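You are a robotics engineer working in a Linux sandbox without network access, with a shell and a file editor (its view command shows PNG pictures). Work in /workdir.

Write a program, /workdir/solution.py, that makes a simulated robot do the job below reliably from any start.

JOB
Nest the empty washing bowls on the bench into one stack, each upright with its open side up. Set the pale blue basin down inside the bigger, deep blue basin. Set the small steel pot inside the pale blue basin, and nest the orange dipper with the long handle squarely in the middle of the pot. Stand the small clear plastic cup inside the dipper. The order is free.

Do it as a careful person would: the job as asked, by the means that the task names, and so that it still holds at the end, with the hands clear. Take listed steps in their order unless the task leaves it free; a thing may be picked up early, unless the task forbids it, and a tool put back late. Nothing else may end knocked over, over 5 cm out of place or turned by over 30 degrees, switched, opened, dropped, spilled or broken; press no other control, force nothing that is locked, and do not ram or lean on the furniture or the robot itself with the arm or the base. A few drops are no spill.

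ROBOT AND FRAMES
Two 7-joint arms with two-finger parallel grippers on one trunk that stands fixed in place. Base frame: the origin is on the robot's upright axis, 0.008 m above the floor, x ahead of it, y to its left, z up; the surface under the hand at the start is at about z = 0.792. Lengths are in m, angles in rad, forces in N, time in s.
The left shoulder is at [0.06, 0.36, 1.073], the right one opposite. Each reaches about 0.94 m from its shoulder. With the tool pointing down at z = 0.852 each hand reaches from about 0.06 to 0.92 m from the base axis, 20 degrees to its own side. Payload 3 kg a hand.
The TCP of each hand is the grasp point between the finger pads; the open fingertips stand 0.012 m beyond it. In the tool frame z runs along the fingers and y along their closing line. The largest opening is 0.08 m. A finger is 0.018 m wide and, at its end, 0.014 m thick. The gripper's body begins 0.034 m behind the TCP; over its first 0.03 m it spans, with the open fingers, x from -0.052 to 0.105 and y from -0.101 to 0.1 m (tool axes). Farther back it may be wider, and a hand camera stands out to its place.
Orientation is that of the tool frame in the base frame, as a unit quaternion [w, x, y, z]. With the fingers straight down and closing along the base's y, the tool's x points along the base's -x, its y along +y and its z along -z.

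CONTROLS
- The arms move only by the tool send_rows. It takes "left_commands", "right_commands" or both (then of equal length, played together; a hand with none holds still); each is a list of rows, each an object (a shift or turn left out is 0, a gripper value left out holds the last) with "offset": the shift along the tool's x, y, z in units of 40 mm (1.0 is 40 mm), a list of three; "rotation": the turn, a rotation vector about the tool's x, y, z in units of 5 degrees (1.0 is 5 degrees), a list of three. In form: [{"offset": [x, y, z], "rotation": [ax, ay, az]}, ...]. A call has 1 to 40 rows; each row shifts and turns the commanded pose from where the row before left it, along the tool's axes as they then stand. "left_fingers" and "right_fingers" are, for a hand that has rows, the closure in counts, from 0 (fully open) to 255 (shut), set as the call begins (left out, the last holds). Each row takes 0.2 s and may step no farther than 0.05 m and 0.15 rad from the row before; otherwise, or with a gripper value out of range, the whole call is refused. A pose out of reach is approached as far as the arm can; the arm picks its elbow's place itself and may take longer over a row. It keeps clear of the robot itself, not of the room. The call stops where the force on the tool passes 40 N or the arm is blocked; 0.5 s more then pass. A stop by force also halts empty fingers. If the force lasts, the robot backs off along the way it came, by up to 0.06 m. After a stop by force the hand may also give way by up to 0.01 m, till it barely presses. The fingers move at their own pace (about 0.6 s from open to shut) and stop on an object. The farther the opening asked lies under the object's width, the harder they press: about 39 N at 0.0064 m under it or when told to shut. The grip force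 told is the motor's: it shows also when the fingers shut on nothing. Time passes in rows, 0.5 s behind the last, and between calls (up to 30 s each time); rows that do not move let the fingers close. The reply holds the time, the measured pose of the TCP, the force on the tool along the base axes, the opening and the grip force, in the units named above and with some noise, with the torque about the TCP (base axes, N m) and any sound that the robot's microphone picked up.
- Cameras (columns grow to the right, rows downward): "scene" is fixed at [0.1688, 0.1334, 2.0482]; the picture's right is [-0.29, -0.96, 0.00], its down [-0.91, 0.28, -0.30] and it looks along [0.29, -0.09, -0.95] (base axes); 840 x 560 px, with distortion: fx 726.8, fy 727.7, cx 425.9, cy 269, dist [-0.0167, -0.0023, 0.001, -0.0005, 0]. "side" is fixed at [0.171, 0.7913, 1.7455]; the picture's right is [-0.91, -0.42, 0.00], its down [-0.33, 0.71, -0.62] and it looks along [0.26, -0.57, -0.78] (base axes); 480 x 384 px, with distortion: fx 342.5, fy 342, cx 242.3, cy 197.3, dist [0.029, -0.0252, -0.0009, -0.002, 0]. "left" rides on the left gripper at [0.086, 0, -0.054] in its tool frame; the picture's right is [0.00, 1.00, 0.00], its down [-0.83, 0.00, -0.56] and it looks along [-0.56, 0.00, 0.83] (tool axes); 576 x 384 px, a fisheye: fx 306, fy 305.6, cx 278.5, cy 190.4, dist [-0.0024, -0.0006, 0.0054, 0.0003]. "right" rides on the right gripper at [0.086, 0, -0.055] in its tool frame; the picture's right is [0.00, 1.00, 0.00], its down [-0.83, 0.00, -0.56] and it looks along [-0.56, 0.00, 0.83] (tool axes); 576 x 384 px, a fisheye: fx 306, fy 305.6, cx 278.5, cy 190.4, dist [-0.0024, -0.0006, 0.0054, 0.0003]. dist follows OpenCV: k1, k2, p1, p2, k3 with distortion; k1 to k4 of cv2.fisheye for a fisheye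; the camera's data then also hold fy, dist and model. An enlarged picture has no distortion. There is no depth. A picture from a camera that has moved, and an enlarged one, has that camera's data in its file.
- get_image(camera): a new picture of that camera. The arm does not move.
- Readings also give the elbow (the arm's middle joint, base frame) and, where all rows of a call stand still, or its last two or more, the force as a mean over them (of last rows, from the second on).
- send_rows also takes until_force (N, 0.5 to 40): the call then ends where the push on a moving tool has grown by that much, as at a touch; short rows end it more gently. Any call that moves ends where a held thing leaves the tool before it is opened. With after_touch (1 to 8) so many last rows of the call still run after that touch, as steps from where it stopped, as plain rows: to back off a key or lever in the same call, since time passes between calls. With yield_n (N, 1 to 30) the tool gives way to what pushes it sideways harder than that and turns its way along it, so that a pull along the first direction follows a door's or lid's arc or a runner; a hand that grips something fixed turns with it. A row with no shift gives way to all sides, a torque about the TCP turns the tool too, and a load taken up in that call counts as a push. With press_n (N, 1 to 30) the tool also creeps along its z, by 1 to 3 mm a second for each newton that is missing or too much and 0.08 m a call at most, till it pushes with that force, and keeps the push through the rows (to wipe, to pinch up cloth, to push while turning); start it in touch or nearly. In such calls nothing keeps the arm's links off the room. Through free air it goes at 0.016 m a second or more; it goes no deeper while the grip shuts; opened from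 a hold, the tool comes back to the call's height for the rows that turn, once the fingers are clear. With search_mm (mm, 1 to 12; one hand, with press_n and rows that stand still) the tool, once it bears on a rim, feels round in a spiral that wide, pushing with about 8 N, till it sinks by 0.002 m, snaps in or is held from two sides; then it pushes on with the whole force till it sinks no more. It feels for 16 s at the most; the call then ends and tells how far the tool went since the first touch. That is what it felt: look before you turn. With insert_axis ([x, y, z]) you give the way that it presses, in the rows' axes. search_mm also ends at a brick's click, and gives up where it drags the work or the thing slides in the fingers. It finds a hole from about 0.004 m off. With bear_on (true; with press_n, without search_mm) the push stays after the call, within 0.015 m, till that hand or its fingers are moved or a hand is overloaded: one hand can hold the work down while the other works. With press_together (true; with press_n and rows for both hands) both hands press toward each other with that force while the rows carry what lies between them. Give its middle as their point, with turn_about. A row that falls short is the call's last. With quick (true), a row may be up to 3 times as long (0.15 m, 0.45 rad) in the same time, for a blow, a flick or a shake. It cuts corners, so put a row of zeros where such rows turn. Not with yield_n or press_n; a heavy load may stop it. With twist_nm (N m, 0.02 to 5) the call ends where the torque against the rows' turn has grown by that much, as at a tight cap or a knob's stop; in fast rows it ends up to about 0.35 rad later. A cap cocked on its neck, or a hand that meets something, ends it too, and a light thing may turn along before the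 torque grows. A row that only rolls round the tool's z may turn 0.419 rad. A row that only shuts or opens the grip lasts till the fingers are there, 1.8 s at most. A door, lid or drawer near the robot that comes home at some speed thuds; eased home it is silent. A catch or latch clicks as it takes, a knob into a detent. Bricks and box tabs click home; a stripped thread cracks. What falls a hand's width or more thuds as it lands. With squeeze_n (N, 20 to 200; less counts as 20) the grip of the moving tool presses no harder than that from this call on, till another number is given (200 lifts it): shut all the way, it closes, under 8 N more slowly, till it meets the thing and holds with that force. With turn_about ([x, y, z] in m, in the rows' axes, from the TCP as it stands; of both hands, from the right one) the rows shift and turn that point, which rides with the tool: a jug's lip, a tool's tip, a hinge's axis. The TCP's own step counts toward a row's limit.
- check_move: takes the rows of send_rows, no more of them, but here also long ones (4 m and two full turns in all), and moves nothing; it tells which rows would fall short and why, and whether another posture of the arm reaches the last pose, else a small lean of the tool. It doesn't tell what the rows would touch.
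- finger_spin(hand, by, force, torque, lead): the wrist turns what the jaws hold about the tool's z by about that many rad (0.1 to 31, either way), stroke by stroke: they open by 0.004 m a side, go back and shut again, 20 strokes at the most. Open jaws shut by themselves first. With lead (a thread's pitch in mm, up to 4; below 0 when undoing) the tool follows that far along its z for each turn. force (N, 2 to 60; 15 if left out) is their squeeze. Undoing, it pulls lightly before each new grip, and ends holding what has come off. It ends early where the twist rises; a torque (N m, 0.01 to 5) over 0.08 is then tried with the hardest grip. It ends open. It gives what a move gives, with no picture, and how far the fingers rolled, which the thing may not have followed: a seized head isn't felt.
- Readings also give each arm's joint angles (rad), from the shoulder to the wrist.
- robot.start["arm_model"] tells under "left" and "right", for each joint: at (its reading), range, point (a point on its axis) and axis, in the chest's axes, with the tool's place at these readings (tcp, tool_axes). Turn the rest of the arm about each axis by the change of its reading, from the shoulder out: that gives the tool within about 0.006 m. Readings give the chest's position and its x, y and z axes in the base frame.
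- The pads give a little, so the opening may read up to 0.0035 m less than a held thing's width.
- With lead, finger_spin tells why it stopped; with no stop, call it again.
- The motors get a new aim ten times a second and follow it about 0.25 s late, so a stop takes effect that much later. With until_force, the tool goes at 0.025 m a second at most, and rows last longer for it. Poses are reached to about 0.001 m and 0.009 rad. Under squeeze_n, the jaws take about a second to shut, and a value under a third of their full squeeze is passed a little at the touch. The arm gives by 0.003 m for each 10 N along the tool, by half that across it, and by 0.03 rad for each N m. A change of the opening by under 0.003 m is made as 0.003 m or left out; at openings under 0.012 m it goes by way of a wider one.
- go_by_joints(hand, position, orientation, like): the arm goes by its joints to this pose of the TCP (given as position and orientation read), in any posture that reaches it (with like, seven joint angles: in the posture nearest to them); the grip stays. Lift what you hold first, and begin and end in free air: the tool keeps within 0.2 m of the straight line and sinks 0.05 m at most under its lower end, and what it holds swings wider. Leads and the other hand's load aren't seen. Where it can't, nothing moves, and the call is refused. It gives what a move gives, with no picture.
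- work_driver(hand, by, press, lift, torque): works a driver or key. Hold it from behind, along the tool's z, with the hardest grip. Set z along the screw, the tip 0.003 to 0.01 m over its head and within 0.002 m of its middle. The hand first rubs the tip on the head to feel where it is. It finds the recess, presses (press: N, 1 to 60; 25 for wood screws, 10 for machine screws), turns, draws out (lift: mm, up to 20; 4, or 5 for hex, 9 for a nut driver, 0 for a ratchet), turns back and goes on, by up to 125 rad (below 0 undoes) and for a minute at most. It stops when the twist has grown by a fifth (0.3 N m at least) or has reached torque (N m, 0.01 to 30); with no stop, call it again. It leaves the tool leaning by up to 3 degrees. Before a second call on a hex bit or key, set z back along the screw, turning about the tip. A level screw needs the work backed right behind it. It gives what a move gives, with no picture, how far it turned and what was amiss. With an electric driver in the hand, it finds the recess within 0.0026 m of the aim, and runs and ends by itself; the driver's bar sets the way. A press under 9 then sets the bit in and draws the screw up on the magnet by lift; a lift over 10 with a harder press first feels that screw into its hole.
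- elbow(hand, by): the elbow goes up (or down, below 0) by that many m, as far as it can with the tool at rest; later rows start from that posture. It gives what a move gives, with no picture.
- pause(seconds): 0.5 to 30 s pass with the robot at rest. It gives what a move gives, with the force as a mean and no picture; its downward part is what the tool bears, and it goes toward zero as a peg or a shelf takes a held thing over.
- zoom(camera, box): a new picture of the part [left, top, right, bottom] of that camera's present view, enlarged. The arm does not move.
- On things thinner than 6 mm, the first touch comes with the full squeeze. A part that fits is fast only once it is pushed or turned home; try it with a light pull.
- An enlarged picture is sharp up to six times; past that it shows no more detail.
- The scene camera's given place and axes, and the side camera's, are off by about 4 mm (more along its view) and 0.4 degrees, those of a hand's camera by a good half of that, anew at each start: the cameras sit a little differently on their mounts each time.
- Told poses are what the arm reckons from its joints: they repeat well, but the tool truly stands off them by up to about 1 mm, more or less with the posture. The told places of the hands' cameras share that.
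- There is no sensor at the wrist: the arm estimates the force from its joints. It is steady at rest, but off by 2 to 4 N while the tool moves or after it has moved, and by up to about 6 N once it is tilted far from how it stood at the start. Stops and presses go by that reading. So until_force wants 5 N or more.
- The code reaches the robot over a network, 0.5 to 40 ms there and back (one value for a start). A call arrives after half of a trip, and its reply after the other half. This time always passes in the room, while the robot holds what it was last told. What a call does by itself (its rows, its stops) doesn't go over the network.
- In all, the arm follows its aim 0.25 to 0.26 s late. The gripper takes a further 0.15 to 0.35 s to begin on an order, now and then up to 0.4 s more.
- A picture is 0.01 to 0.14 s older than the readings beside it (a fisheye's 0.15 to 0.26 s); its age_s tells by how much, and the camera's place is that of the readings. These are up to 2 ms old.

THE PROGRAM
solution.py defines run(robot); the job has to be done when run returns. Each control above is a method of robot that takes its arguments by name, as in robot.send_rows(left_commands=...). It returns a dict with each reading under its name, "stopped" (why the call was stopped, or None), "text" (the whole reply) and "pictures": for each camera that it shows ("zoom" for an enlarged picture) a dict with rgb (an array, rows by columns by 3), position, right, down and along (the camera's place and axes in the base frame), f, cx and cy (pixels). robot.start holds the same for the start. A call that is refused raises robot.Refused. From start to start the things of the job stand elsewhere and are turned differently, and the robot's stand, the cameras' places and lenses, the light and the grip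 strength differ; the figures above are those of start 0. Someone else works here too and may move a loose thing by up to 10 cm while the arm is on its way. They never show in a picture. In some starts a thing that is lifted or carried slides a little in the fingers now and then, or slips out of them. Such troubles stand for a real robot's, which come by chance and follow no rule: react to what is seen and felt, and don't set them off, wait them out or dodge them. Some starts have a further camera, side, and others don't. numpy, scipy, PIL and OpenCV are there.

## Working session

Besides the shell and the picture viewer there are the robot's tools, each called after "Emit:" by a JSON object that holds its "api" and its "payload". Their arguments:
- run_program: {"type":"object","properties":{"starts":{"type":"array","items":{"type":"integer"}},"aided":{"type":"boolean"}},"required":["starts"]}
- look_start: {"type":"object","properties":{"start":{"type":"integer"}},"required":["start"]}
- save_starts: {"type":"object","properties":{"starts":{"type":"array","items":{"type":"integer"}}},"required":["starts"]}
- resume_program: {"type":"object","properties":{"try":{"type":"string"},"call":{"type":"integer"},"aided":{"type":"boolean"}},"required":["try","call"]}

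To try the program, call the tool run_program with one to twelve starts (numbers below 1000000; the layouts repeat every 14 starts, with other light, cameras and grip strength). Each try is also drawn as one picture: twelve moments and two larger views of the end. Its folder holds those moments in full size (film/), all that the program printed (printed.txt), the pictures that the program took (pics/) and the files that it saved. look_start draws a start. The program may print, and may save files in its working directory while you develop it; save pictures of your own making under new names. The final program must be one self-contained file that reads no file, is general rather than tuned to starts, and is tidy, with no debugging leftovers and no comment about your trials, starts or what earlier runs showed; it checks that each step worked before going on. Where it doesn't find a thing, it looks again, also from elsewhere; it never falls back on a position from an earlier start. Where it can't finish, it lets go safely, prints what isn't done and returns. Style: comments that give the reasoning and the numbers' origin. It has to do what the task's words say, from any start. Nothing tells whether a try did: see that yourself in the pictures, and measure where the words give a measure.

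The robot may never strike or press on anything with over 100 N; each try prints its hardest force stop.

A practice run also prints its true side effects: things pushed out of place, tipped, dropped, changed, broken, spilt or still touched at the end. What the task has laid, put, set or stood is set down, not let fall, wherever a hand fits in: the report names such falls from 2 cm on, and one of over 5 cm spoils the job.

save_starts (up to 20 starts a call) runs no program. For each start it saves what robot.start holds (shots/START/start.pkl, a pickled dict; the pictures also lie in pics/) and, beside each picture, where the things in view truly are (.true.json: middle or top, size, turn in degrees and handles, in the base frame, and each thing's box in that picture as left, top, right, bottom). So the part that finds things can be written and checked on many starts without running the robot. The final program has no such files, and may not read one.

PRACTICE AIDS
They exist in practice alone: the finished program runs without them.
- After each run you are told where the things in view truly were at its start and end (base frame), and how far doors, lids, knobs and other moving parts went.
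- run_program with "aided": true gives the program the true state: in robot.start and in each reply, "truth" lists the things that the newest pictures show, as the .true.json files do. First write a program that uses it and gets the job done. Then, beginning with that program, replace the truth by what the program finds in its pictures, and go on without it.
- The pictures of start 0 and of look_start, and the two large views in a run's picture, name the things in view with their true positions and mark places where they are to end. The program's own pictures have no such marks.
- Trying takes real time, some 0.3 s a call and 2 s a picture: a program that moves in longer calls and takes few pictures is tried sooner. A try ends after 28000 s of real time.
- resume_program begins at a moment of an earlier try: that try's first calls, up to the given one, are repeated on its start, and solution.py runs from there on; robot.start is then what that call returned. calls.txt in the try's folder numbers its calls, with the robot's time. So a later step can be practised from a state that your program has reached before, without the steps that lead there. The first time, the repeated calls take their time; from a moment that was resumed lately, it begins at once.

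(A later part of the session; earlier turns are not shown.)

View /workdir/pics/m0.png

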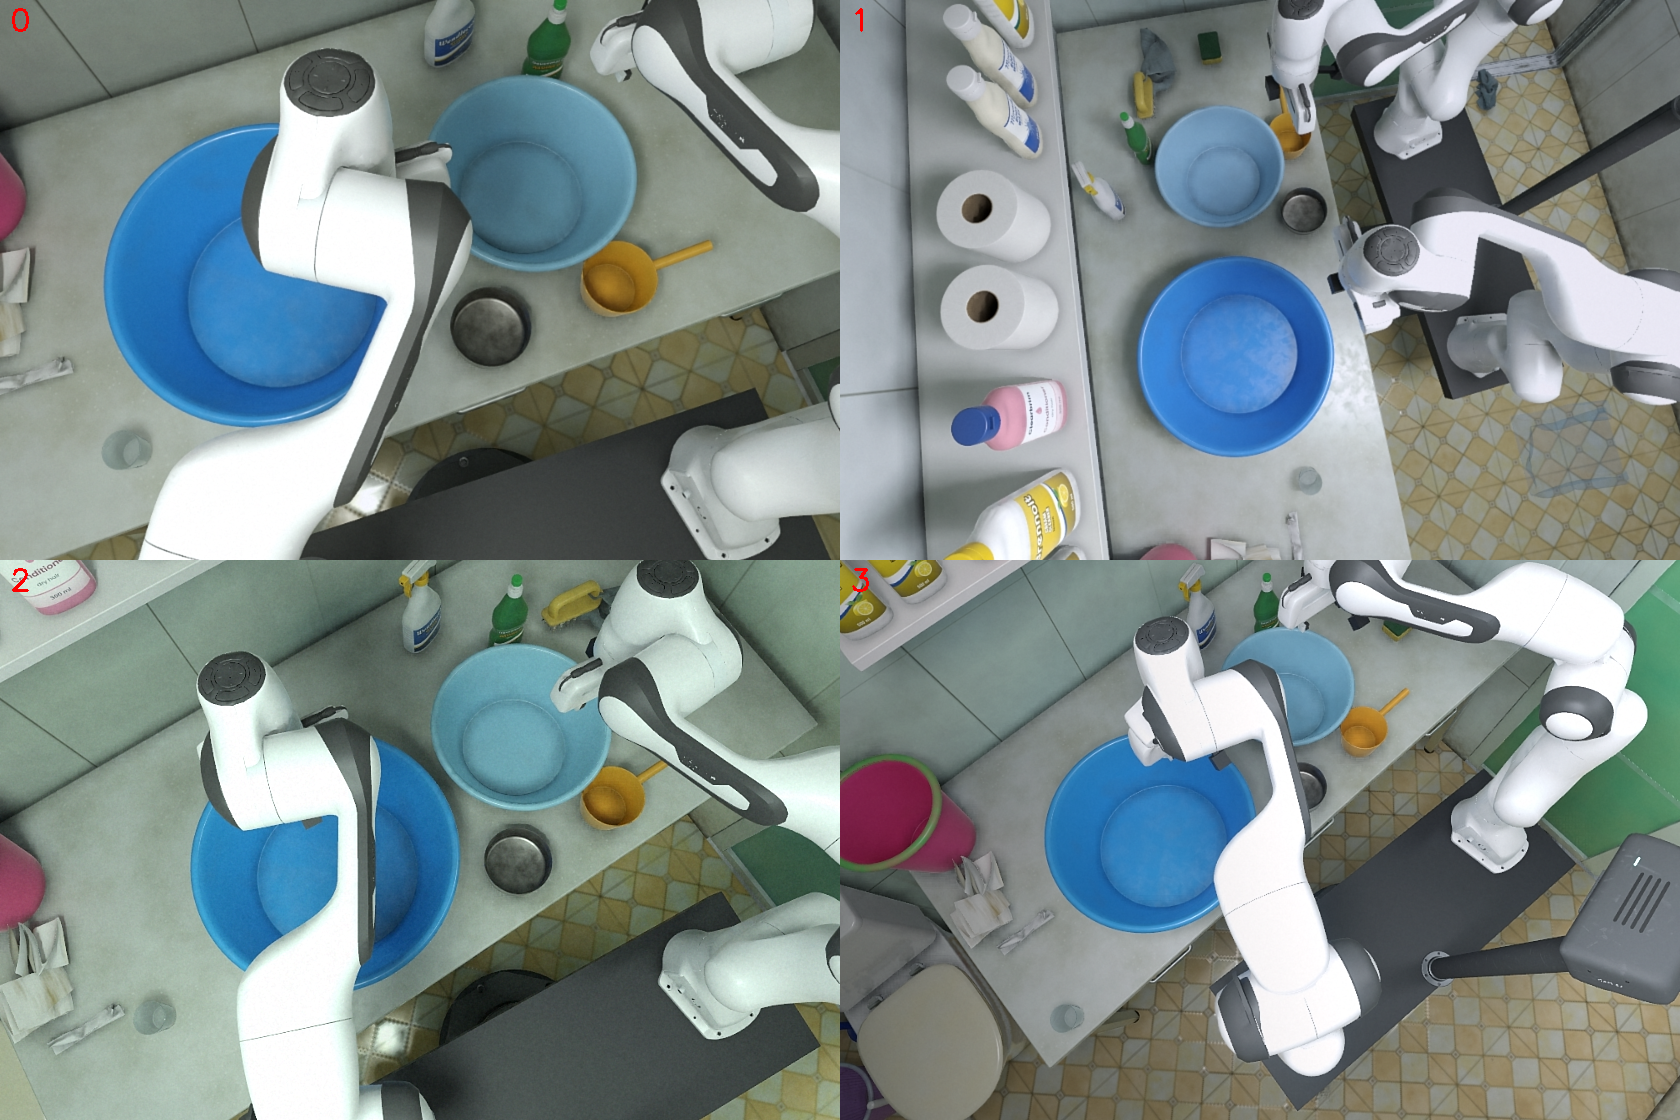

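View /workdir/pics/m1.png

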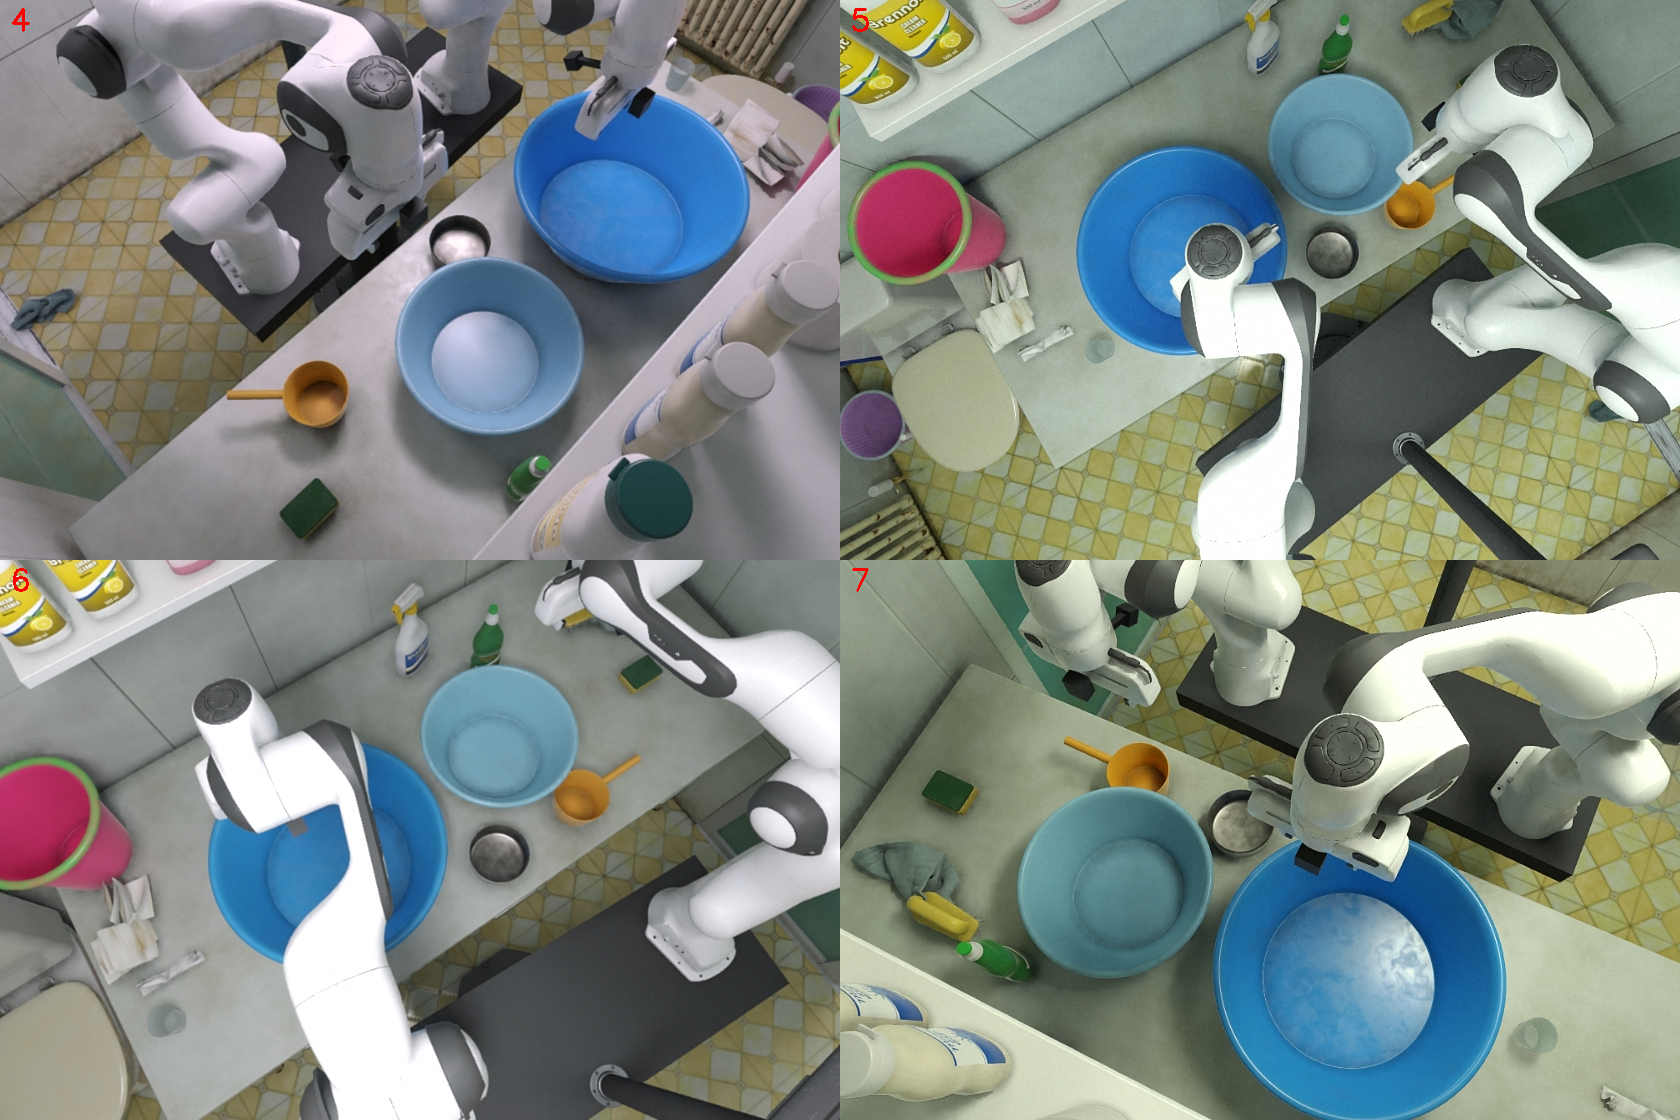

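View /workdir/pics/m2.png

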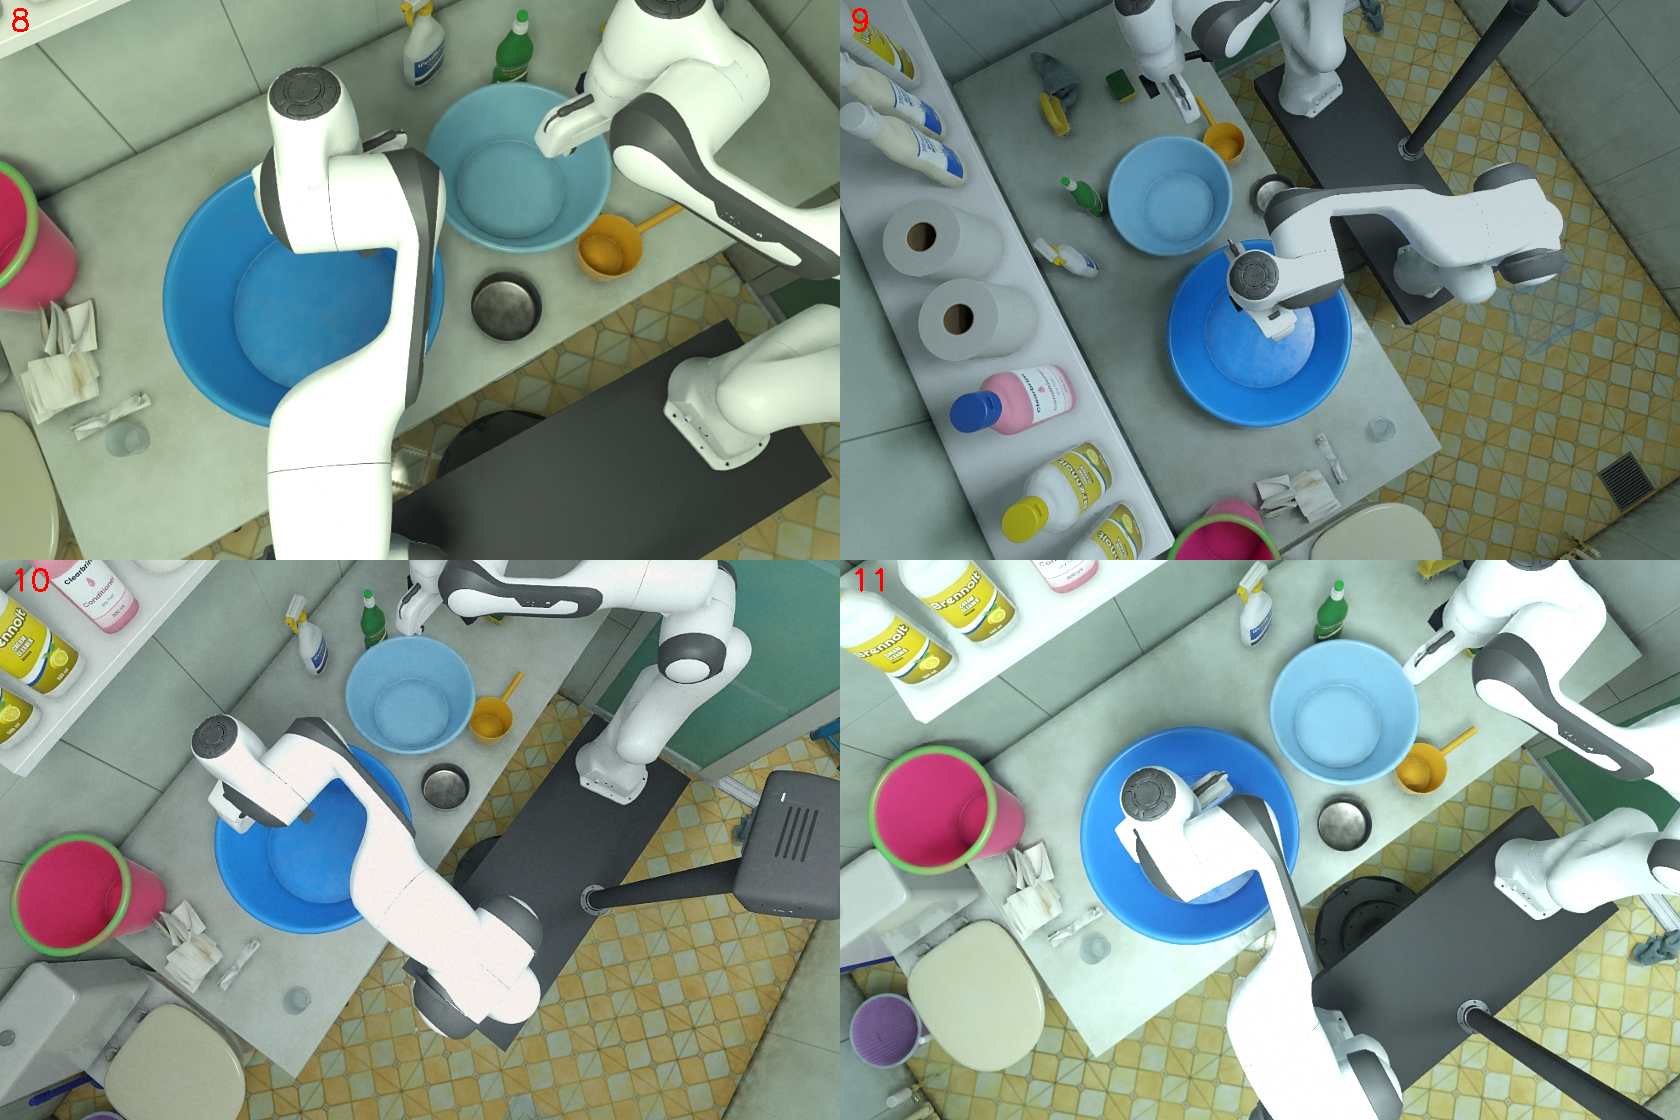

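View /workdir/pics/m3.png

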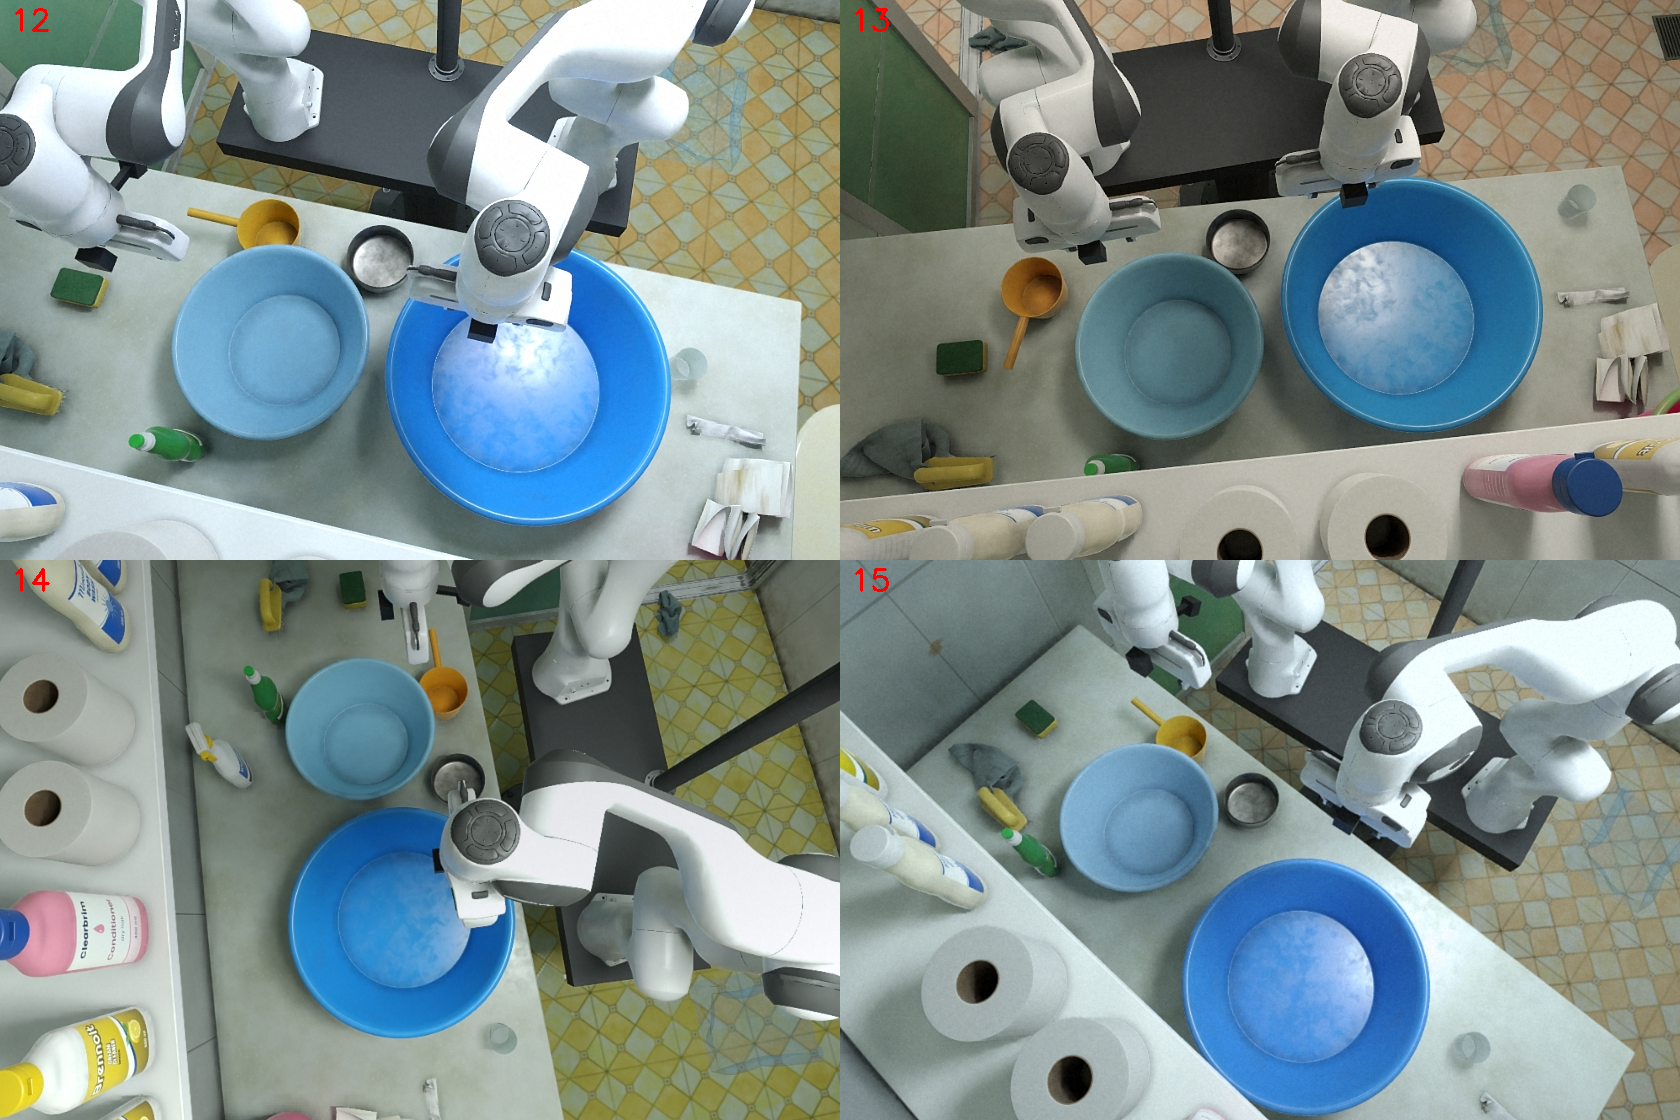

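```bash
cd /workdir; python -c "
import json,glob,pickle
for s in range(20):
    T={}
    for f in glob.glob(f'shots/{s}/pics/*.true.json'):
        for t in json.load(open(f))['things']: T[t['name']]=t
    d=pickle.load(open(f'shots/{s}/start.pkl','rb'))
    print('---',s,d['left_position'],d['right_position'],list(d['pictures']),d['pictures']['scene']['position'],d['pictures']['scene']['f'],d['pictures']['left']['f'])
    for n in sorted(T):
        t=T[n]
        if 'size' in t and 'cap' not in n: print('  ',n.ljust(22),t['centre'],t['size'],t['yaw'],t['tilt'],t['foot_top_z'])
"
```

```text
--- 0 [0.4726, 0.1096, 1.2827] [0.5959, -0.3278, 1.2096] ['scene', 'right', 'left', 'side'] [0.1688 0.1334 2.0482] 726.8 306.0
   big blue basin         [0.57, 0.268, 0.881] [0.505, 0.505, 0.178] -88.0 0 [0.792, 0.97]
   clear dosing cup       [0.375, 0.569, 0.827] [0.062, 0.06, 0.07] 25.0 0 [0.792, 0.862]
   orange water dipper    [0.404, -0.342, 0.838] [0.235, 0.125, 0.092] -88.0 0 [0.792, 0.884]
   pale blue basin        [0.619, -0.2, 0.857] [0.371, 0.371, 0.131] -88.0 0 [0.792, 0.923]
   steel pot              [0.393, -0.059, 0.818] [0.138, 0.135, 0.052] -88.0 0 [0.792, 0.844]
   washing-up liquid      [0.846, -0.321, 0.904] [0.078, 0.05, 0.225] -98.0 0 [0.792, 1.017]
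--- 1 [0.4691, 0.1247, 1.2692] [0.4732, -0.2815, 1.258] ['scene', 'right', 'left', 'side'] [0.665  0.2027 2.1297] 453.3 306.0
   big blue basin         [0.737, 0.189, 0.891] [0.505, 0.505, 0.178] -4.0 0 [0.802, 0.98]
   clear dosing cup       [0.64, 0.562, 0.837] [0.062, 0.06, 0.07] 118.0 0 [0.802, 0.872]
   orange water dipper    [0.419, -0.44, 0.848] [0.235, 0.125, 0.092] -95.0 0 [0.802, 0.895]
   pale blue basin        [0.65, -0.328, 0.868] [0.371, 0.371, 0.131] -95.0 0 [0.802, 0.933]
   steel pot              [0.445, -0.158, 0.828] [0.138, 0.135, 0.052] -95.0 0 [0.802, 0.854]
--- 2 [0.6211, 0.2008, 1.2574] [0.5417, -0.2905, 1.2029] ['scene', 'right', 'left', 'side'] [0.2511 0.1661 2.1182] 641.6 306.0
   big blue basin         [0.573, 0.222, 0.885] [0.505, 0.505, 0.178] -85.0 0 [0.796, 0.974]
   clear dosing cup       [0.471, 0.654, 0.831] [0.062, 0.06, 0.07] 90.0 0 [0.796, 0.866]
   conditioner bottle     [0.869, 0.337, 1.554] [0.076, 0.044, 0.196] -86.0 0 [1.456, 1.652]
   orange water dipper    [0.44, -0.397, 0.842] [0.235, 0.125, 0.092] -85.0 0 [0.796, 0.889]
   pale blue basin        [0.646, -0.243, 0.862] [0.371, 0.371, 0.131] -85.0 0 [0.796, 0.927]
   steel pot              [0.413, -0.114, 0.822] [0.138, 0.135, 0.052] -85.0 0 [0.796, 0.848]
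   toilet roll            [0.927, 0.07, 1.504] [0.11, 0.11, 0.096] -85.0 0 [1.456, 1.553]
--- 3 [0.4857, 0.2233, 1.2863] [0.5573, -0.1372, 1.2775] ['scene', 'right', 'left', 'side'] [0.0707 0.3799 2.0984] 514.1 306.0
   big blue basin         [0.526, 0.369, 0.879] [0.505, 0.505, 0.178] -1.0 0 [0.79, 0.968]
   clear dosing cup       [0.304, 0.786, 0.826] [0.062, 0.06, 0.07] 54.0 0 [0.79, 0.861]
   orange water dipper    [0.441, -0.291, 0.837] [0.235, 0.125, 0.092] -86.0 0 [0.79, 0.883]
   pale blue basin        [0.65, -0.141, 0.856] [0.371, 0.371, 0.131] -86.0 0 [0.79, 0.922]
   steel pot              [0.419, -0.008, 0.817] [0.138, 0.135, 0.052] -86.0 0 [0.79, 0.843]
--- 4 [0.5445, 0.1419, 1.2121] [0.4405, -0.2907, 1.2756] ['scene', 'right', 'left', 'side'] [ 0.7906 -0.6012  2.035 ] 614.2 306.0
   big blue basin         [0.597, 0.256, 0.881] [0.505, 0.505, 0.178] -94.0 0 [0.792, 0.97]
   clear dosing cup       [0.489, 0.722, 0.828] [0.062, 0.06, 0.07] 30.0 0 [0.792, 0.863]
   orange water dipper    [0.368, -0.543, 0.839] [0.235, 0.125, 0.092] -136.0 0 [0.792, 0.885]
   pale blue basin        [0.597, -0.215, 0.858] [0.371, 0.371, 0.131] -94.0 0 [0.792, 0.924]
   steel pot              [0.387, -0.051, 0.818] [0.138, 0.135, 0.052] -94.0 0 [0.792, 0.845]
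--- 5 [0.4781, 0.0838, 1.2342] [0.4171, -0.3257, 1.296] ['scene', 'right', 'left', 'side'] [0.39   0.0783 2.1052] 480.7 306.0
   big blue basin         [0.615, 0.148, 0.897] [0.505, 0.505, 0.178] -96.0 0 [0.808, 0.986]
   clear dosing cup       [0.558, 0.479, 0.843] [0.062, 0.06, 0.07] -52.0 0 [0.808, 0.878]
   orange water dipper    [0.359, -0.43, 0.854] [0.235, 0.125, 0.092] -96.0 0 [0.808, 0.9]
   pale blue basin        [0.593, -0.322, 0.874] [0.371, 0.371, 0.131] -96.0 0 [0.808, 0.939]
   steel pot              [0.391, -0.149, 0.834] [0.138, 0.135, 0.052] -96.0 0 [0.808, 0.86]
--- 6 [0.5795, 0.3103, 1.2639] [0.6146, -0.2965, 1.2841] ['scene', 'right', 'left', 'side'] [0.1581 0.2793 2.1305] 578.7 306.0
   big blue basin         [0.556, 0.29, 0.895] [0.505, 0.505, 0.178] -86.0 0 [0.806, 0.984]
   clear dosing cup       [0.427, 0.758, 0.841] [0.062, 0.06, 0.07] -58.0 0 [0.806, 0.876]
   conditioner bottle     [0.865, 0.256, 1.56] [0.073, 0.042, 0.187] -88.0 0 [1.466, 1.653]
   cream cleaner          [0.848, 0.483, 1.565] [0.077, 0.044, 0.197] -91.0 0 [1.466, 1.663]
   orange water dipper    [0.409, -0.325, 0.852] [0.235, 0.125, 0.092] -86.0 0 [0.806, 0.899]
   pale blue basin        [0.619, -0.177, 0.872] [0.371, 0.371, 0.131] -86.0 0 [0.806, 0.937]
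   steel pot              [0.389, -0.043, 0.832] [0.138, 0.135, 0.052] -86.0 0 [0.806, 0.858]
--- 7 [0.5196, 0.0235, 1.2797] [0.4212, -0.3905, 1.2165] ['scene', 'right', 'left', 'side'] [0.7703 0.0819 2.0793] 639.5 306.0
   big blue basin         [0.588, 0.152, 0.891] [0.505, 0.505, 0.178] -87.0 0 [0.802, 0.98]
   clear dosing cup       [0.532, 0.498, 0.837] [0.062, 0.06, 0.07] 132.0 0 [0.802, 0.872]
   orange water dipper    [0.426, -0.46, 0.848] [0.235, 0.125, 0.092] -87.0 0 [0.802, 0.894]
   pale blue basin        [0.64, -0.316, 0.868] [0.371, 0.371, 0.131] -87.0 0 [0.802, 0.933]
   steel pot              [0.413, -0.177, 0.828] [0.138, 0.135, 0.052] -87.0 0 [0.802, 0.854]
--- 8 [0.5535, 0.1496, 1.2555] [0.4729, -0.2063, 1.2818] ['scene', 'right', 'left', 'side'] [0.1882 0.2086 2.0989] 662.4 306.0
   big blue basin         [0.567, 0.254, 0.885] [0.505, 0.505, 0.178] -88.0 0 [0.796, 0.974]
   clear dosing cup       [0.49, 0.669, 0.832] [0.062, 0.06, 0.07] 25.0 0 [0.796, 0.867]
   orange water dipper    [0.394, -0.355, 0.843] [0.235, 0.125, 0.092] -88.0 0 [0.796, 0.889]
   pale blue basin        [0.61, -0.215, 0.862] [0.371, 0.371, 0.131] -88.0 0 [0.796, 0.928]
   steel pot              [0.386, -0.072, 0.823] [0.138, 0.135, 0.052] -88.0 0 [0.796, 0.849]
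--- 9 [0.5464, 0.2031, 1.2636] [0.4816, -0.257, 1.284] ['scene', 'right', 'left', 'side'] [0.5715 0.2832 2.1436] 439.2 306.0
   big blue basin         [0.587, 0.262, 0.888] [0.505, 0.505, 0.178] -91.0 0 [0.799, 0.977]
   clear dosing cup       [0.426, 0.679, 0.834] [0.062, 0.06, 0.07] -127.0 0 [0.799, 0.869]
   conditioner bottle     [0.891, 0.189, 1.559] [0.078, 0.045, 0.2] -92.0 0 [1.459, 1.658]
   orange water dipper    [0.387, -0.338, 0.845] [0.235, 0.125, 0.092] -91.0 0 [0.799, 0.891]
   pale blue basin        [0.609, -0.208, 0.865] [0.371, 0.371, 0.131] -91.0 0 [0.799, 0.93]
   steel pot              [0.333, -0.068, 0.825] [0.138, 0.135, 0.052] -1.0 0 [0.799, 0.851]
--- 10 [0.5613, 0.3388, 1.2226] [0.5658, -0.1642, 1.2343] ['scene', 'right', 'left', 'side'] [0.1708 0.3585 2.0778] 459.0 306.0
   big blue basin         [0.542, 0.352, 0.887] [0.505, 0.505, 0.178] -86.0 0 [0.798, 0.976]
   body wash bottle       [0.885, -0.215, 1.546] [0.068, 0.042, 0.176] -86.0 0 [1.458, 1.634]
   clear dosing cup       [0.325, 0.711, 0.833] [0.062, 0.06, 0.07] 15.0 0 [0.798, 0.868]
   conditioner bottle     [0.853, 0.281, 1.552] [0.074, 0.043, 0.188] -88.0 0 [1.458, 1.646]
   cream cleaner          [0.844, 0.408, 1.567] [0.085, 0.049, 0.219] -83.0 0 [1.458, 1.677]
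   orange water dipper    [0.393, -0.263, 0.844] [0.235, 0.125, 0.092] -86.0 0 [0.798, 0.89]
   pale blue basin        [0.603, -0.115, 0.864] [0.371, 0.371, 0.131] -86.0 0 [0.798, 0.929]
   steel pot              [0.374, 0.02, 0.824] [0.138, 0.135, 0.052] -86.0 0 [0.798, 0.85]
   washing-up liquid      [0.834, -0.23, 0.91] [0.078, 0.05, 0.225] -96.0 0 [0.798, 1.023]
--- 11 [0.6244, 0.2605, 1.2197] [0.5668, -0.2637, 1.2933] ['scene', 'right', 'left', 'side'] [0.4518 0.2086 2.1149] 508.6 306.0
   big blue basin         [0.643, 0.282, 0.887] [0.505, 0.505, 0.178] -92.0 0 [0.798, 0.976]
   body wash bottle       [0.925, -0.334, 1.548] [0.069, 0.043, 0.178] -92.0 0 [1.458, 1.637]
   clear dosing cup       [0.576, 0.646, 0.834] [0.062, 0.06, 0.07] -46.0 0 [0.798, 0.869]
   orange water dipper    [0.431, -0.314, 0.845] [0.235, 0.125, 0.092] -92.0 0 [0.798, 0.891]
   pale blue basin        [0.656, -0.189, 0.864] [0.371, 0.371, 0.131] -92.0 0 [0.798, 0.93]
   steel pot              [0.441, -0.031, 0.825] [0.138, 0.135, 0.052] -92.0 0 [0.798, 0.851]
--- 12 [0.5571, 0.1946, 1.2521] [0.5753, -0.3064, 1.2454] ['scene', 'right', 'left', 'side'] [0.7735 0.1661 2.0689] 622.2 306.0
   big blue basin         [0.578, 0.302, 0.895] [0.505, 0.505, 0.178] -89.0 0 [0.806, 0.984]
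   clear dosing cup       [0.473, 0.616, 0.841] [0.062, 0.06, 0.07] 61.0 0 [0.806, 0.876]
   conditioner bottle     [0.884, 0.231, 1.558] [0.072, 0.042, 0.184] -91.0 0 [1.466, 1.65]
   orange water dipper    [0.394, -0.304, 0.852] [0.235, 0.125, 0.092] -89.0 0 [0.806, 0.898]
   pale blue basin        [0.613, -0.168, 0.872] [0.371, 0.371, 0.131] -89.0 0 [0.806, 0.937]
   steel pot              [0.391, -0.021, 0.832] [0.138, 0.135, 0.052] -89.0 0 [0.806, 0.858]
   washing-up liquid      [0.836, -0.296, 0.918] [0.078, 0.05, 0.225] -99.0 0 [0.806, 1.031]
--- 13 [0.4715, 0.1145, 1.27] [0.4721, -0.2633, 1.2177] ['scene', 'right', 'left', 'side'] [ 0.829  -0.0611  2.172 ] 653.2 306.0
   big blue basin         [0.598, 0.255, 0.888] [0.505, 0.505, 0.178] -94.0 0 [0.799, 0.977]
   clear dosing cup       [0.429, 0.694, 0.834] [0.062, 0.06, 0.07] -141.0 0 [0.799, 0.869]
   orange water dipper    [0.472, -0.502, 0.845] [0.235, 0.125, 0.092] -21.0 0 [0.799, 0.891]
   pale blue basin        [0.593, -0.216, 0.865] [0.371, 0.371, 0.131] -94.0 0 [0.799, 0.93]
   steel pot              [0.385, -0.05, 0.825] [0.138, 0.135, 0.052] -94.0 0 [0.799, 0.851]
--- 14 [0.4431, 0.197, 1.2888] [0.4766, -0.2376, 1.2645] ['scene', 'right', 'left', 'side'] [0.5158 0.2773 2.079 ] 504.7 306.0
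   big blue basin         [0.57, 0.268, 0.881] [0.505, 0.505, 0.178] -88.0 0 [0.792, 0.97]
   clear dosing cup       [0.375, 0.568, 0.827] [0.062, 0.06, 0.07] 25.0 0 [0.792, 0.862]
   orange water dipper    [0.404, -0.343, 0.838] [0.235, 0.125, 0.092] -88.0 0 [0.792, 0.884]
   pale blue basin        [0.619, -0.201, 0.857] [0.371, 0.371, 0.131] -88.0 0 [0.792, 0.923]
   steel pot              [0.393, -0.059, 0.818] [0.138, 0.135, 0.052] -88.0 0 [0.792, 0.844]
--- 15 [0.5083, 0.1076, 1.2691] [0.4822, -0.3061, 1.3028] ['scene', 'right', 'left', 'side'] [0.8518 0.1677 2.1063] 547.6 306.0
   big blue basin         [0.737, 0.19, 0.891] [0.505, 0.505, 0.178] -4.0 0 [0.802, 0.98]
   clear dosing cup       [0.64, 0.562, 0.837] [0.062, 0.06, 0.07] 118.0 0 [0.802, 0.872]
   orange water dipper    [0.419, -0.44, 0.848] [0.235, 0.125, 0.092] -95.0 0 [0.802, 0.895]
   pale blue basin        [0.65, -0.328, 0.868] [0.371, 0.371, 0.131] -95.0 0 [0.802, 0.933]
   steel pot              [0.445, -0.158, 0.828] [0.138, 0.135, 0.052] -95.0 0 [0.802, 0.854]
--- 16 [0.5788, 0.2054, 1.2307] [0.5241, -0.3468, 1.2262] ['scene', 'right', 'left', 'side'] [0.3352 0.4254 2.0828] 426.1 306.0
   big blue basin         [0.573, 0.222, 0.885] [0.505, 0.505, 0.178] -85.0 0 [0.796, 0.974]
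   clear dosing cup       [0.471, 0.654, 0.831] [0.062, 0.06, 0.07] 90.0 0 [0.796, 0.866]
   conditioner bottle     [0.869, 0.337, 1.554] [0.076, 0.044, 0.196] -86.0 0 [1.456, 1.652]
   orange water dipper    [0.44, -0.397, 0.842] [0.235, 0.125, 0.092] -85.0 0 [0.796, 0.889]
   pale blue basin        [0.646, -0.243, 0.862] [0.371, 0.371, 0.131] -85.0 0 [0.796, 0.927]
   steel pot              [0.413, -0.114, 0.822] [0.138, 0.135, 0.052] -85.0 0 [0.796, 0.848]
   toilet roll            [0.916, 0.201, 1.504] [0.11, 0.11, 0.096] -96.0 0 [1.456, 1.553]
--- 17 [0.4853, 0.3001, 1.297] [0.5938, -0.1417, 1.2702] ['scene', 'right', 'left', 'side'] [0.679  0.418  2.1548] 610.3 306.0
   big blue basin         [0.526, 0.369, 0.879] [0.505, 0.505, 0.178] -1.0 0 [0.79, 0.968]
   body wash bottle       [0.928, -0.187, 1.536] [0.067, 0.041, 0.172] -85.0 0 [1.45, 1.622]
   clear dosing cup       [0.304, 0.786, 0.826] [0.062, 0.06, 0.07] 54.0 0 [0.79, 0.861]
   orange water dipper    [0.441, -0.291, 0.837] [0.235, 0.125, 0.092] -86.0 0 [0.79, 0.883]
   pale blue basin        [0.65, -0.141, 0.856] [0.371, 0.371, 0.131] -86.0 0 [0.79, 0.922]
   steel pot              [0.419, -0.008, 0.817] [0.138, 0.135, 0.052] -86.0 0 [0.79, 0.843]
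--- 18 [0.473, 0.1093, 1.2955] [0.5597, -0.3939, 1.27] ['scene', 'right', 'left', 'side'] [0.8223 0.795  1.9411] 469.5 306.0
   big blue basin         [0.597, 0.256, 0.881] [0.505, 0.505, 0.178] -94.0 0 [0.792, 0.97]
   body wash bottle       [0.866, -0.284, 1.544] [0.071, 0.044, 0.184] -92.0 0 [1.452, 1.636]
   clear dosing cup       [0.489, 0.722, 0.828] [0.062, 0.06, 0.07] 30.0 0 [0.792, 0.863]
   cream cleaner          [0.854, -0.491, 1.562] [0.085, 0.049, 0.219] -94.0 0 [1.452, 1.672]
   orange water dipper    [0.368, -0.543, 0.839] [0.235, 0.125, 0.092] -136.0 0 [0.792, 0.885]
   pale blue basin        [0.597, -0.215, 0.858] [0.371, 0.371, 0.131] -94.0 0 [0.792, 0.924]
   steel pot              [0.387, -0.051, 0.818] [0.138, 0.135, 0.052] -94.0 0 [0.792, 0.845]
--- 19 [0.5552, 0.0717, 1.2644] [0.4715, -0.4309, 1.268] ['scene', 'right', 'left', 'side'] [ 0.762  -0.1971  2.0669] 566.1 306.0
   big blue basin         [0.615, 0.148, 0.897] [0.505, 0.505, 0.178] -96.0 0 [0.808, 0.986]
   clear dosing cup       [0.558, 0.479, 0.843] [0.062, 0.06, 0.07] -52.0 0 [0.808, 0.878]
   orange water dipper    [0.359, -0.431, 0.854] [0.235, 0.125, 0.092] -96.0 0 [0.808, 0.9]
   pale blue basin        [0.593, -0.323, 0.874] [0.371, 0.371, 0.131] -96.0 0 [0.808, 0.939]
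   steel pot              [0.391, -0.149, 0.834] [0.138, 0.135, 0.052] -96.0 0 [0.808, 0.86]
```

```bash
mkdir -p /workdir/dev; cd /workdir; cat > dev/lib0.py <<'EOF'
import numpy as np, pickle, time
from scipy.spatial.transform import Rotation as Rot
DOWN=np.diag([-1.,1,-1])
def Rz(a): return Rot.from_rotvec([0,0,a]).as_matrix()
def Rx(a): return Rot.from_rotvec([a,0,0]).as_matrix()
def Ry(a): return Rot.from_rotvec([0,a,0]).as_matrix()
rad=np.radians
class B:
    def __init__(s,robot):
        s.r=robot; s.last=robot.start; s.T={}; s.upd(robot.start); s.n=0
    def upd(s,o):
        if 'left_position' in o: s.last=o
        for t in o.get('truth',[]) or []: s.T[t['name']]=t
        return o
    def pose(s,h):
        q=s.last[h+'_orientation']
        return np.array(s.last[h+'_position']),Rot.from_quat([q[1],q[2],q[3],q[0]]).as_matrix()
    def rows(s,p0,R0,p1,R1,n):
        w=Rot.from_matrix(R0.T@R1).as_rotvec()/n
        out=[];R=R0
        for i in range(n):
            out.append(dict(offset=[float(v) for v in R.T@(p1-p0)/n/0.04],rotation=[float(v) for v in w/rad(5)]))
            R=R@Rot.from_rotvec(w).as_matrix()
        return out
    def move(s,tg,step=0.04,astep=0.13,**kw):
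        n=1
        for h,(p,R) in tg.items():
            p0,R0=s.pose(h)
            n=max(n,int(np.ceil(np.linalg.norm(np.array(p)-p0)/step)),int(np.ceil(Rot.from_matrix(R0.T@R).magnitude()/astep)))
        n=min(n,40)
        a={h+'_commands':s.rows(*s.pose(h),np.array(p,float),R,n) for h,(p,R) in tg.items()}
        o=s.upd(s.r.send_rows(**a,**kw))
        for h,(p,R) in tg.items():
            p0,R0=s.pose(h)
            print('mv',h,np.round(p0,4),'err',np.round((p0-p)*1000,1),round(np.degrees(Rot.from_matrix(R0.T@R).magnitude()),2),'F',o[h+'_wrist_force'],'T',o[h+'_torque'],'op',o[h+'_opening'],o[h+'_grasp_force'],o['stopped'],'t',o['clock'])
        return o
    def grip(s,g,n=4,**kw):
        a={}
        for h,w in g.items():
            a[h+'_commands']=[{} for _ in range(n)]; a[h+'_fingers']=int(round(255*(1-w/0.08)))
        o=s.upd(s.r.send_rows(**a,**kw))
        for h in g: print('grip',h,o[h+'_position'],o[h+'_opening'],o[h+'_grasp_force'],'F',o[h+'_wrist_force'],'T',o[h+'_torque'],o['stopped'],'t',o['clock'])
        return o
    def pic(s,cam,tag,box=None):
        o=s.upd(s.r.get_image(camera=cam) if box is None else s.r.zoom(camera=cam,box=box))
        p=list(o['pictures'].values())[0]
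        pickle.dump(dict(p,truth=dict(s.T),state={k:v for k,v in s.last.items() if k not in('pictures','truth')}),open(f'{tag}.pkl','wb'))
        return o
    def tr(s,*names):
        s.upd(s.r.get_image(camera='scene'))
        for k,t in s.T.items():
            if any(n in k for n in names): print('   TRUE',k,t['centre'],t['yaw'],t['tilt'],t['foot_top_z'])
    def c(s,n):
        return np.array([t for k,t in s.T.items() if n in k][0]['centre'])
    def lookat(s,h,pt,dist,yaw,elev):
        R=Rz(yaw)@DOWN@Ry(-(rad(90-elev)-np.arcsin(0.563)))
        al=R@np.array([-0.563,0,0.826])
        p=np.array(pt)-al*dist-R@np.array([0.086,0,-0.054])
        return s.move({h:(p,R)})
EOF
cat > dev/e1.py <<'EOF'
def run(robot):
    b=B(robot)
    print(robot.start['truth'])
    o=b.move({'left':([0.3,0.6,1.2],DOWN),'right':([0.3,-0.6,1.2],DOWN)})
    print(o.keys(), o['text'], o['pictures'].keys())
    o=b.pic('scene','s0'); print(o.keys(),o['text'])
    o=b.pic('scene','s1',[420,60,740,380]); print(o['text'],{k:(v if k!='rgb' else v.shape) for k,v in o['pictures']['zoom'].items()})
    cup=b.c('cup')
    b.lookat('left',cup,0.3,0,90); b.pic('left','cup_top')
    o=b.pic('left','cup_topz',[200,130,360,250]); print(o['text'],{k:(v if k!='rgb' else v.shape) for k,v in o['pictures']['zoom'].items()})
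    b.lookat('left',cup,0.22,0,56); b.pic('left','cup_56')
    b.move({'left':([*cup[:2],0.92],DOWN)}); b.pic('left','cup_hover')
    b.move({'left':([*cup[:2],1.2],DOWN)})
    big=b.c('big')
    b.lookat('left',big,0.42,0,80); b.pic('left','big_top')
    b.lookat('left',big+[0,-0.245,0.085],0.2,0,56); b.pic('left','big_rim')
    b.move({'left':([0.3,0.6,1.2],DOWN)})
    d=b.c('dipper'); 
    b.lookat('right',d,0.32,0,90); b.pic('right','dip_top')
    b.lookat('right',d,0.27,0,45); b.pic('right','dip_45')
    b.lookat('right',d,0.32,0,90)
    pot=b.c('pot')
    b.lookat('right',pot,0.32,0,90); b.pic('right','pot_top')
    b.lookat('right',pot,0.28,0,50); b.pic('right','pot_50')
    pale=b.c('pale')
    b.lookat('right',pale,0.38,0,80); b.pic('right','pale_top')
    b.lookat('right',pale,0.45,rad(90),56); b.pic('right','pale_56')
    b.lookat('right',pale,0.45,rad(90),15); b.pic('right','pale_15')
    b.pic('right','pale_15z',[130,90,430,290])
    b.lookat('right',pale,0.45,rad(90),56)
EOF
cat dev/lib0.py dev/e1.py > solution.py
```

```text
(no output)
```

Emit:
{"api": "run_program", "payload": {"starts": [0], "aided": true}}

```text
start 0: the program ran to its end; ended at 46 s after 33 calls; force stops 0; side effects: none; picture: runs/002_start0/film.png
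truly, at the start (base frame, m): pale blue basin middle [0.619, -0.2, 0.857], turned -88.0 degrees; big blue basin middle [0.57, 0.268, 0.881], turned -88.0 degrees; steel pot middle [0.393, -0.059, 0.818], turned -88.0 degrees; orange water dipper middle [0.404, -0.342, 0.838], turned -88.0 degrees; clear dosing cup middle [0.375, 0.569, 0.827], turned 25.0 degrees; green spout cap middle [0.846, -0.321, 1.023], turned -98.0 degrees; washing-up liquid middle [0.846, -0.321, 0.904], turned -98.0 degrees; spray bottle trigger middle [0.946, -0.133, 1.017], turned to -0.0 degrees (shut 0.0, open 20.0)
truly, at the end (base frame, m): pale blue basin middle [0.619, -0.2, 0.857], turned -88.0 degrees; big blue basin middle [0.57, 0.268, 0.881], turned -88.0 degrees; steel pot middle [0.393, -0.059, 0.818], turned -88.0 degrees; orange water dipper middle [0.404, -0.342, 0.838], turned -88.0 degrees; clear dosing cup middle [0.375, 0.569, 0.827], turned 25.0 degrees; green spout cap middle [0.846, -0.321, 1.023], turned -98.0 degrees; washing-up liquid middle [0.846, -0.321, 0.904], turned -98.0 degrees; spray bottle trigger middle [0.946, -0.133, 1.017], turned to -0.0 degrees (shut 0.0, open 20.0)
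truly, parts that move: spray bottle trigger turns from 0 (shut) to 20 (open) degrees: -0 at the start, -0 to -0 on the way, -0 at the end; blue bench drawer slides from 0 (shut) to 330 (open) mm: 0 at the start, 0 to 0 on the way, 0 at the end; green bench drawer slides from 0 (shut) to 330 (open) mm: 0 at the start, 0 to 0 on the way, 0 at the end; yellow bench drawer slides from 0 (shut) to 330 (open) mm: 0 at the start, 0 to 0 on the way, 0 at the end
2.0482]), 'right': array([-0.2947, -0.9556,  0.    ]), 'down': array([-0.9105,  0.2808, -0.3035]), 'along': array([ 0.29  , -0.0894, -0.9528]), 'f': 1276.8, 'cx': 147.5, 'cy': 369.0, 'age_s': 0.108, 'rgb': (564, 840, 3)}
mv left [0.4152 0.5704 1.035 ] err [-0.4  1.4  1.2] 0.23 F [0.0, 1.0, -0.1] T [-0.06, -0.09, 0.3] op 0.08 0.1 None t 5.9
3.47 times; it has an f, cx and cy of its own {'position': array([0.3753, 0.5712, 1.129 ]), 'right': array([-0.0039,  1.    ,  0.002 ]), 'down': array([ 1.    ,  0.0039, -0.0015]), 'along': array([-0.0015,  0.002 , -1.    ]), 'f': 1062.0, 'cx': 282.1, 'cy': 289.2, 'age_s': 0.172, 'rgb': (576, 576, 3)}
mv left [0.3383 0.5693 0.9547] err [ 0.6  0.3 -0.2] 0.24 F [-0.6, 0.5, 1.1] T [0.0, -0.14, 0.06] op 0.08 0.0 None t 7.5
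mv left [0.3755 0.5678 0.919 ] err [ 0.5 -1.2 -1. ] 0.16 F [-2.9, 1.5, 0.8] T [-0.1, -0.4, 0.13] op 0.08 0.0 None t 9.2
mv left [0.3748 0.5706 1.2001] err [-0.2  1.6  0.1] 0.16 F [-0.5, -0.8, -1.1] T [0.11, -0.16, 0.04] op 0.08 0.1 None t 12.2
mv left [0.5521 0.2667 1.2097] err [-1.1 -1.3 -0.2] 0.36 F [-0.3, 0.4, -2.3] T [0.03, 0.03, 0.07] op 0.08 0.0 None t 14.5
mv left [0.5445 0.0233 1.0786] err [0.6 0.3 1.3] 0.41 F [-0.3, 0.7, -0.7] T [-0.11, 0.05, -0.08] op 0.08 0.0 None t 16.4
mv left [0.3018 0.6013 1.2007] err [1.8 1.3 0.7] 0.23 F [0.6, 1.2, -0.7] T [-0.13, -0.08, -0.06] op 0.08 0.1 None t 20.4
mv right [ 0.4432 -0.3432  1.0642] err [-1.4 -1.2 -0.6] 0.31 F [0.3, 0.9, 1.3] T [-0.17, -0.01, 0.0] op 0.08 0.0 None t 23.5
mv right [ 0.3251 -0.3411  1.0016] err [17.4  0.9  9.8] 5.69 F [0.8, 1.3, 0.1] T [-0.12, -0.04, 0.11] op 0.08 0.1 None t 26.4
mv right [ 0.4451 -0.3419  1.0652] err [0.5 0.1 0.4] 0.18 F [0.0, 1.4, 1.5] T [-0.05, -0.16, 0.12] op 0.08 0.1 None t 28.2
mv right [ 0.4331 -0.0601  1.046 ] err [-0.5 -1.1  1.2] 0.4 F [-0.6, 1.4, 0.9] T [-0.14, -0.13, 0.08] op 0.08 0.0 None t 31.1
mv right [ 0.3048 -0.0578  0.9866] err [ 0.8  1.2 -0.6] 0.11 F [0.5, 0.4, 1.1] T [0.02, -0.1, 0.05] op 0.08 0.0 None t 33.6
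mv right [ 0.6067 -0.1996  1.148 ] err [-2.5  0.4  1.5] 0.36 F [0.1, 0.6, 0.6] T [-0.05, 0.0, 0.01] op 0.08 0.0 None t 36.9
mv right [ 0.6195 -0.366   1.1754] err [ 0.5 -0.1 -0.1] 0.29 F [1.3, 1.7, 0.2] T [-0.06, -0.02, 0.05] op 0.08 0.1 None t 40.3
mv right [ 0.6196 -0.5352  0.9883] err [ 0.6 -1.1 -0.2] 0.13 F [-0.6, 1.8, 0.2] T [0.0, -0.29, -0.02] op 0.08 0.0 None t 43.1
mv right [ 0.6187 -0.3666  1.1748] err [-0.3 -0.7 -0.7] 0.18 F [0.4, 1.4, 0.6] T [-0.26, -0.12, -0.03] op 0.08 0.1 None t 45.8
```

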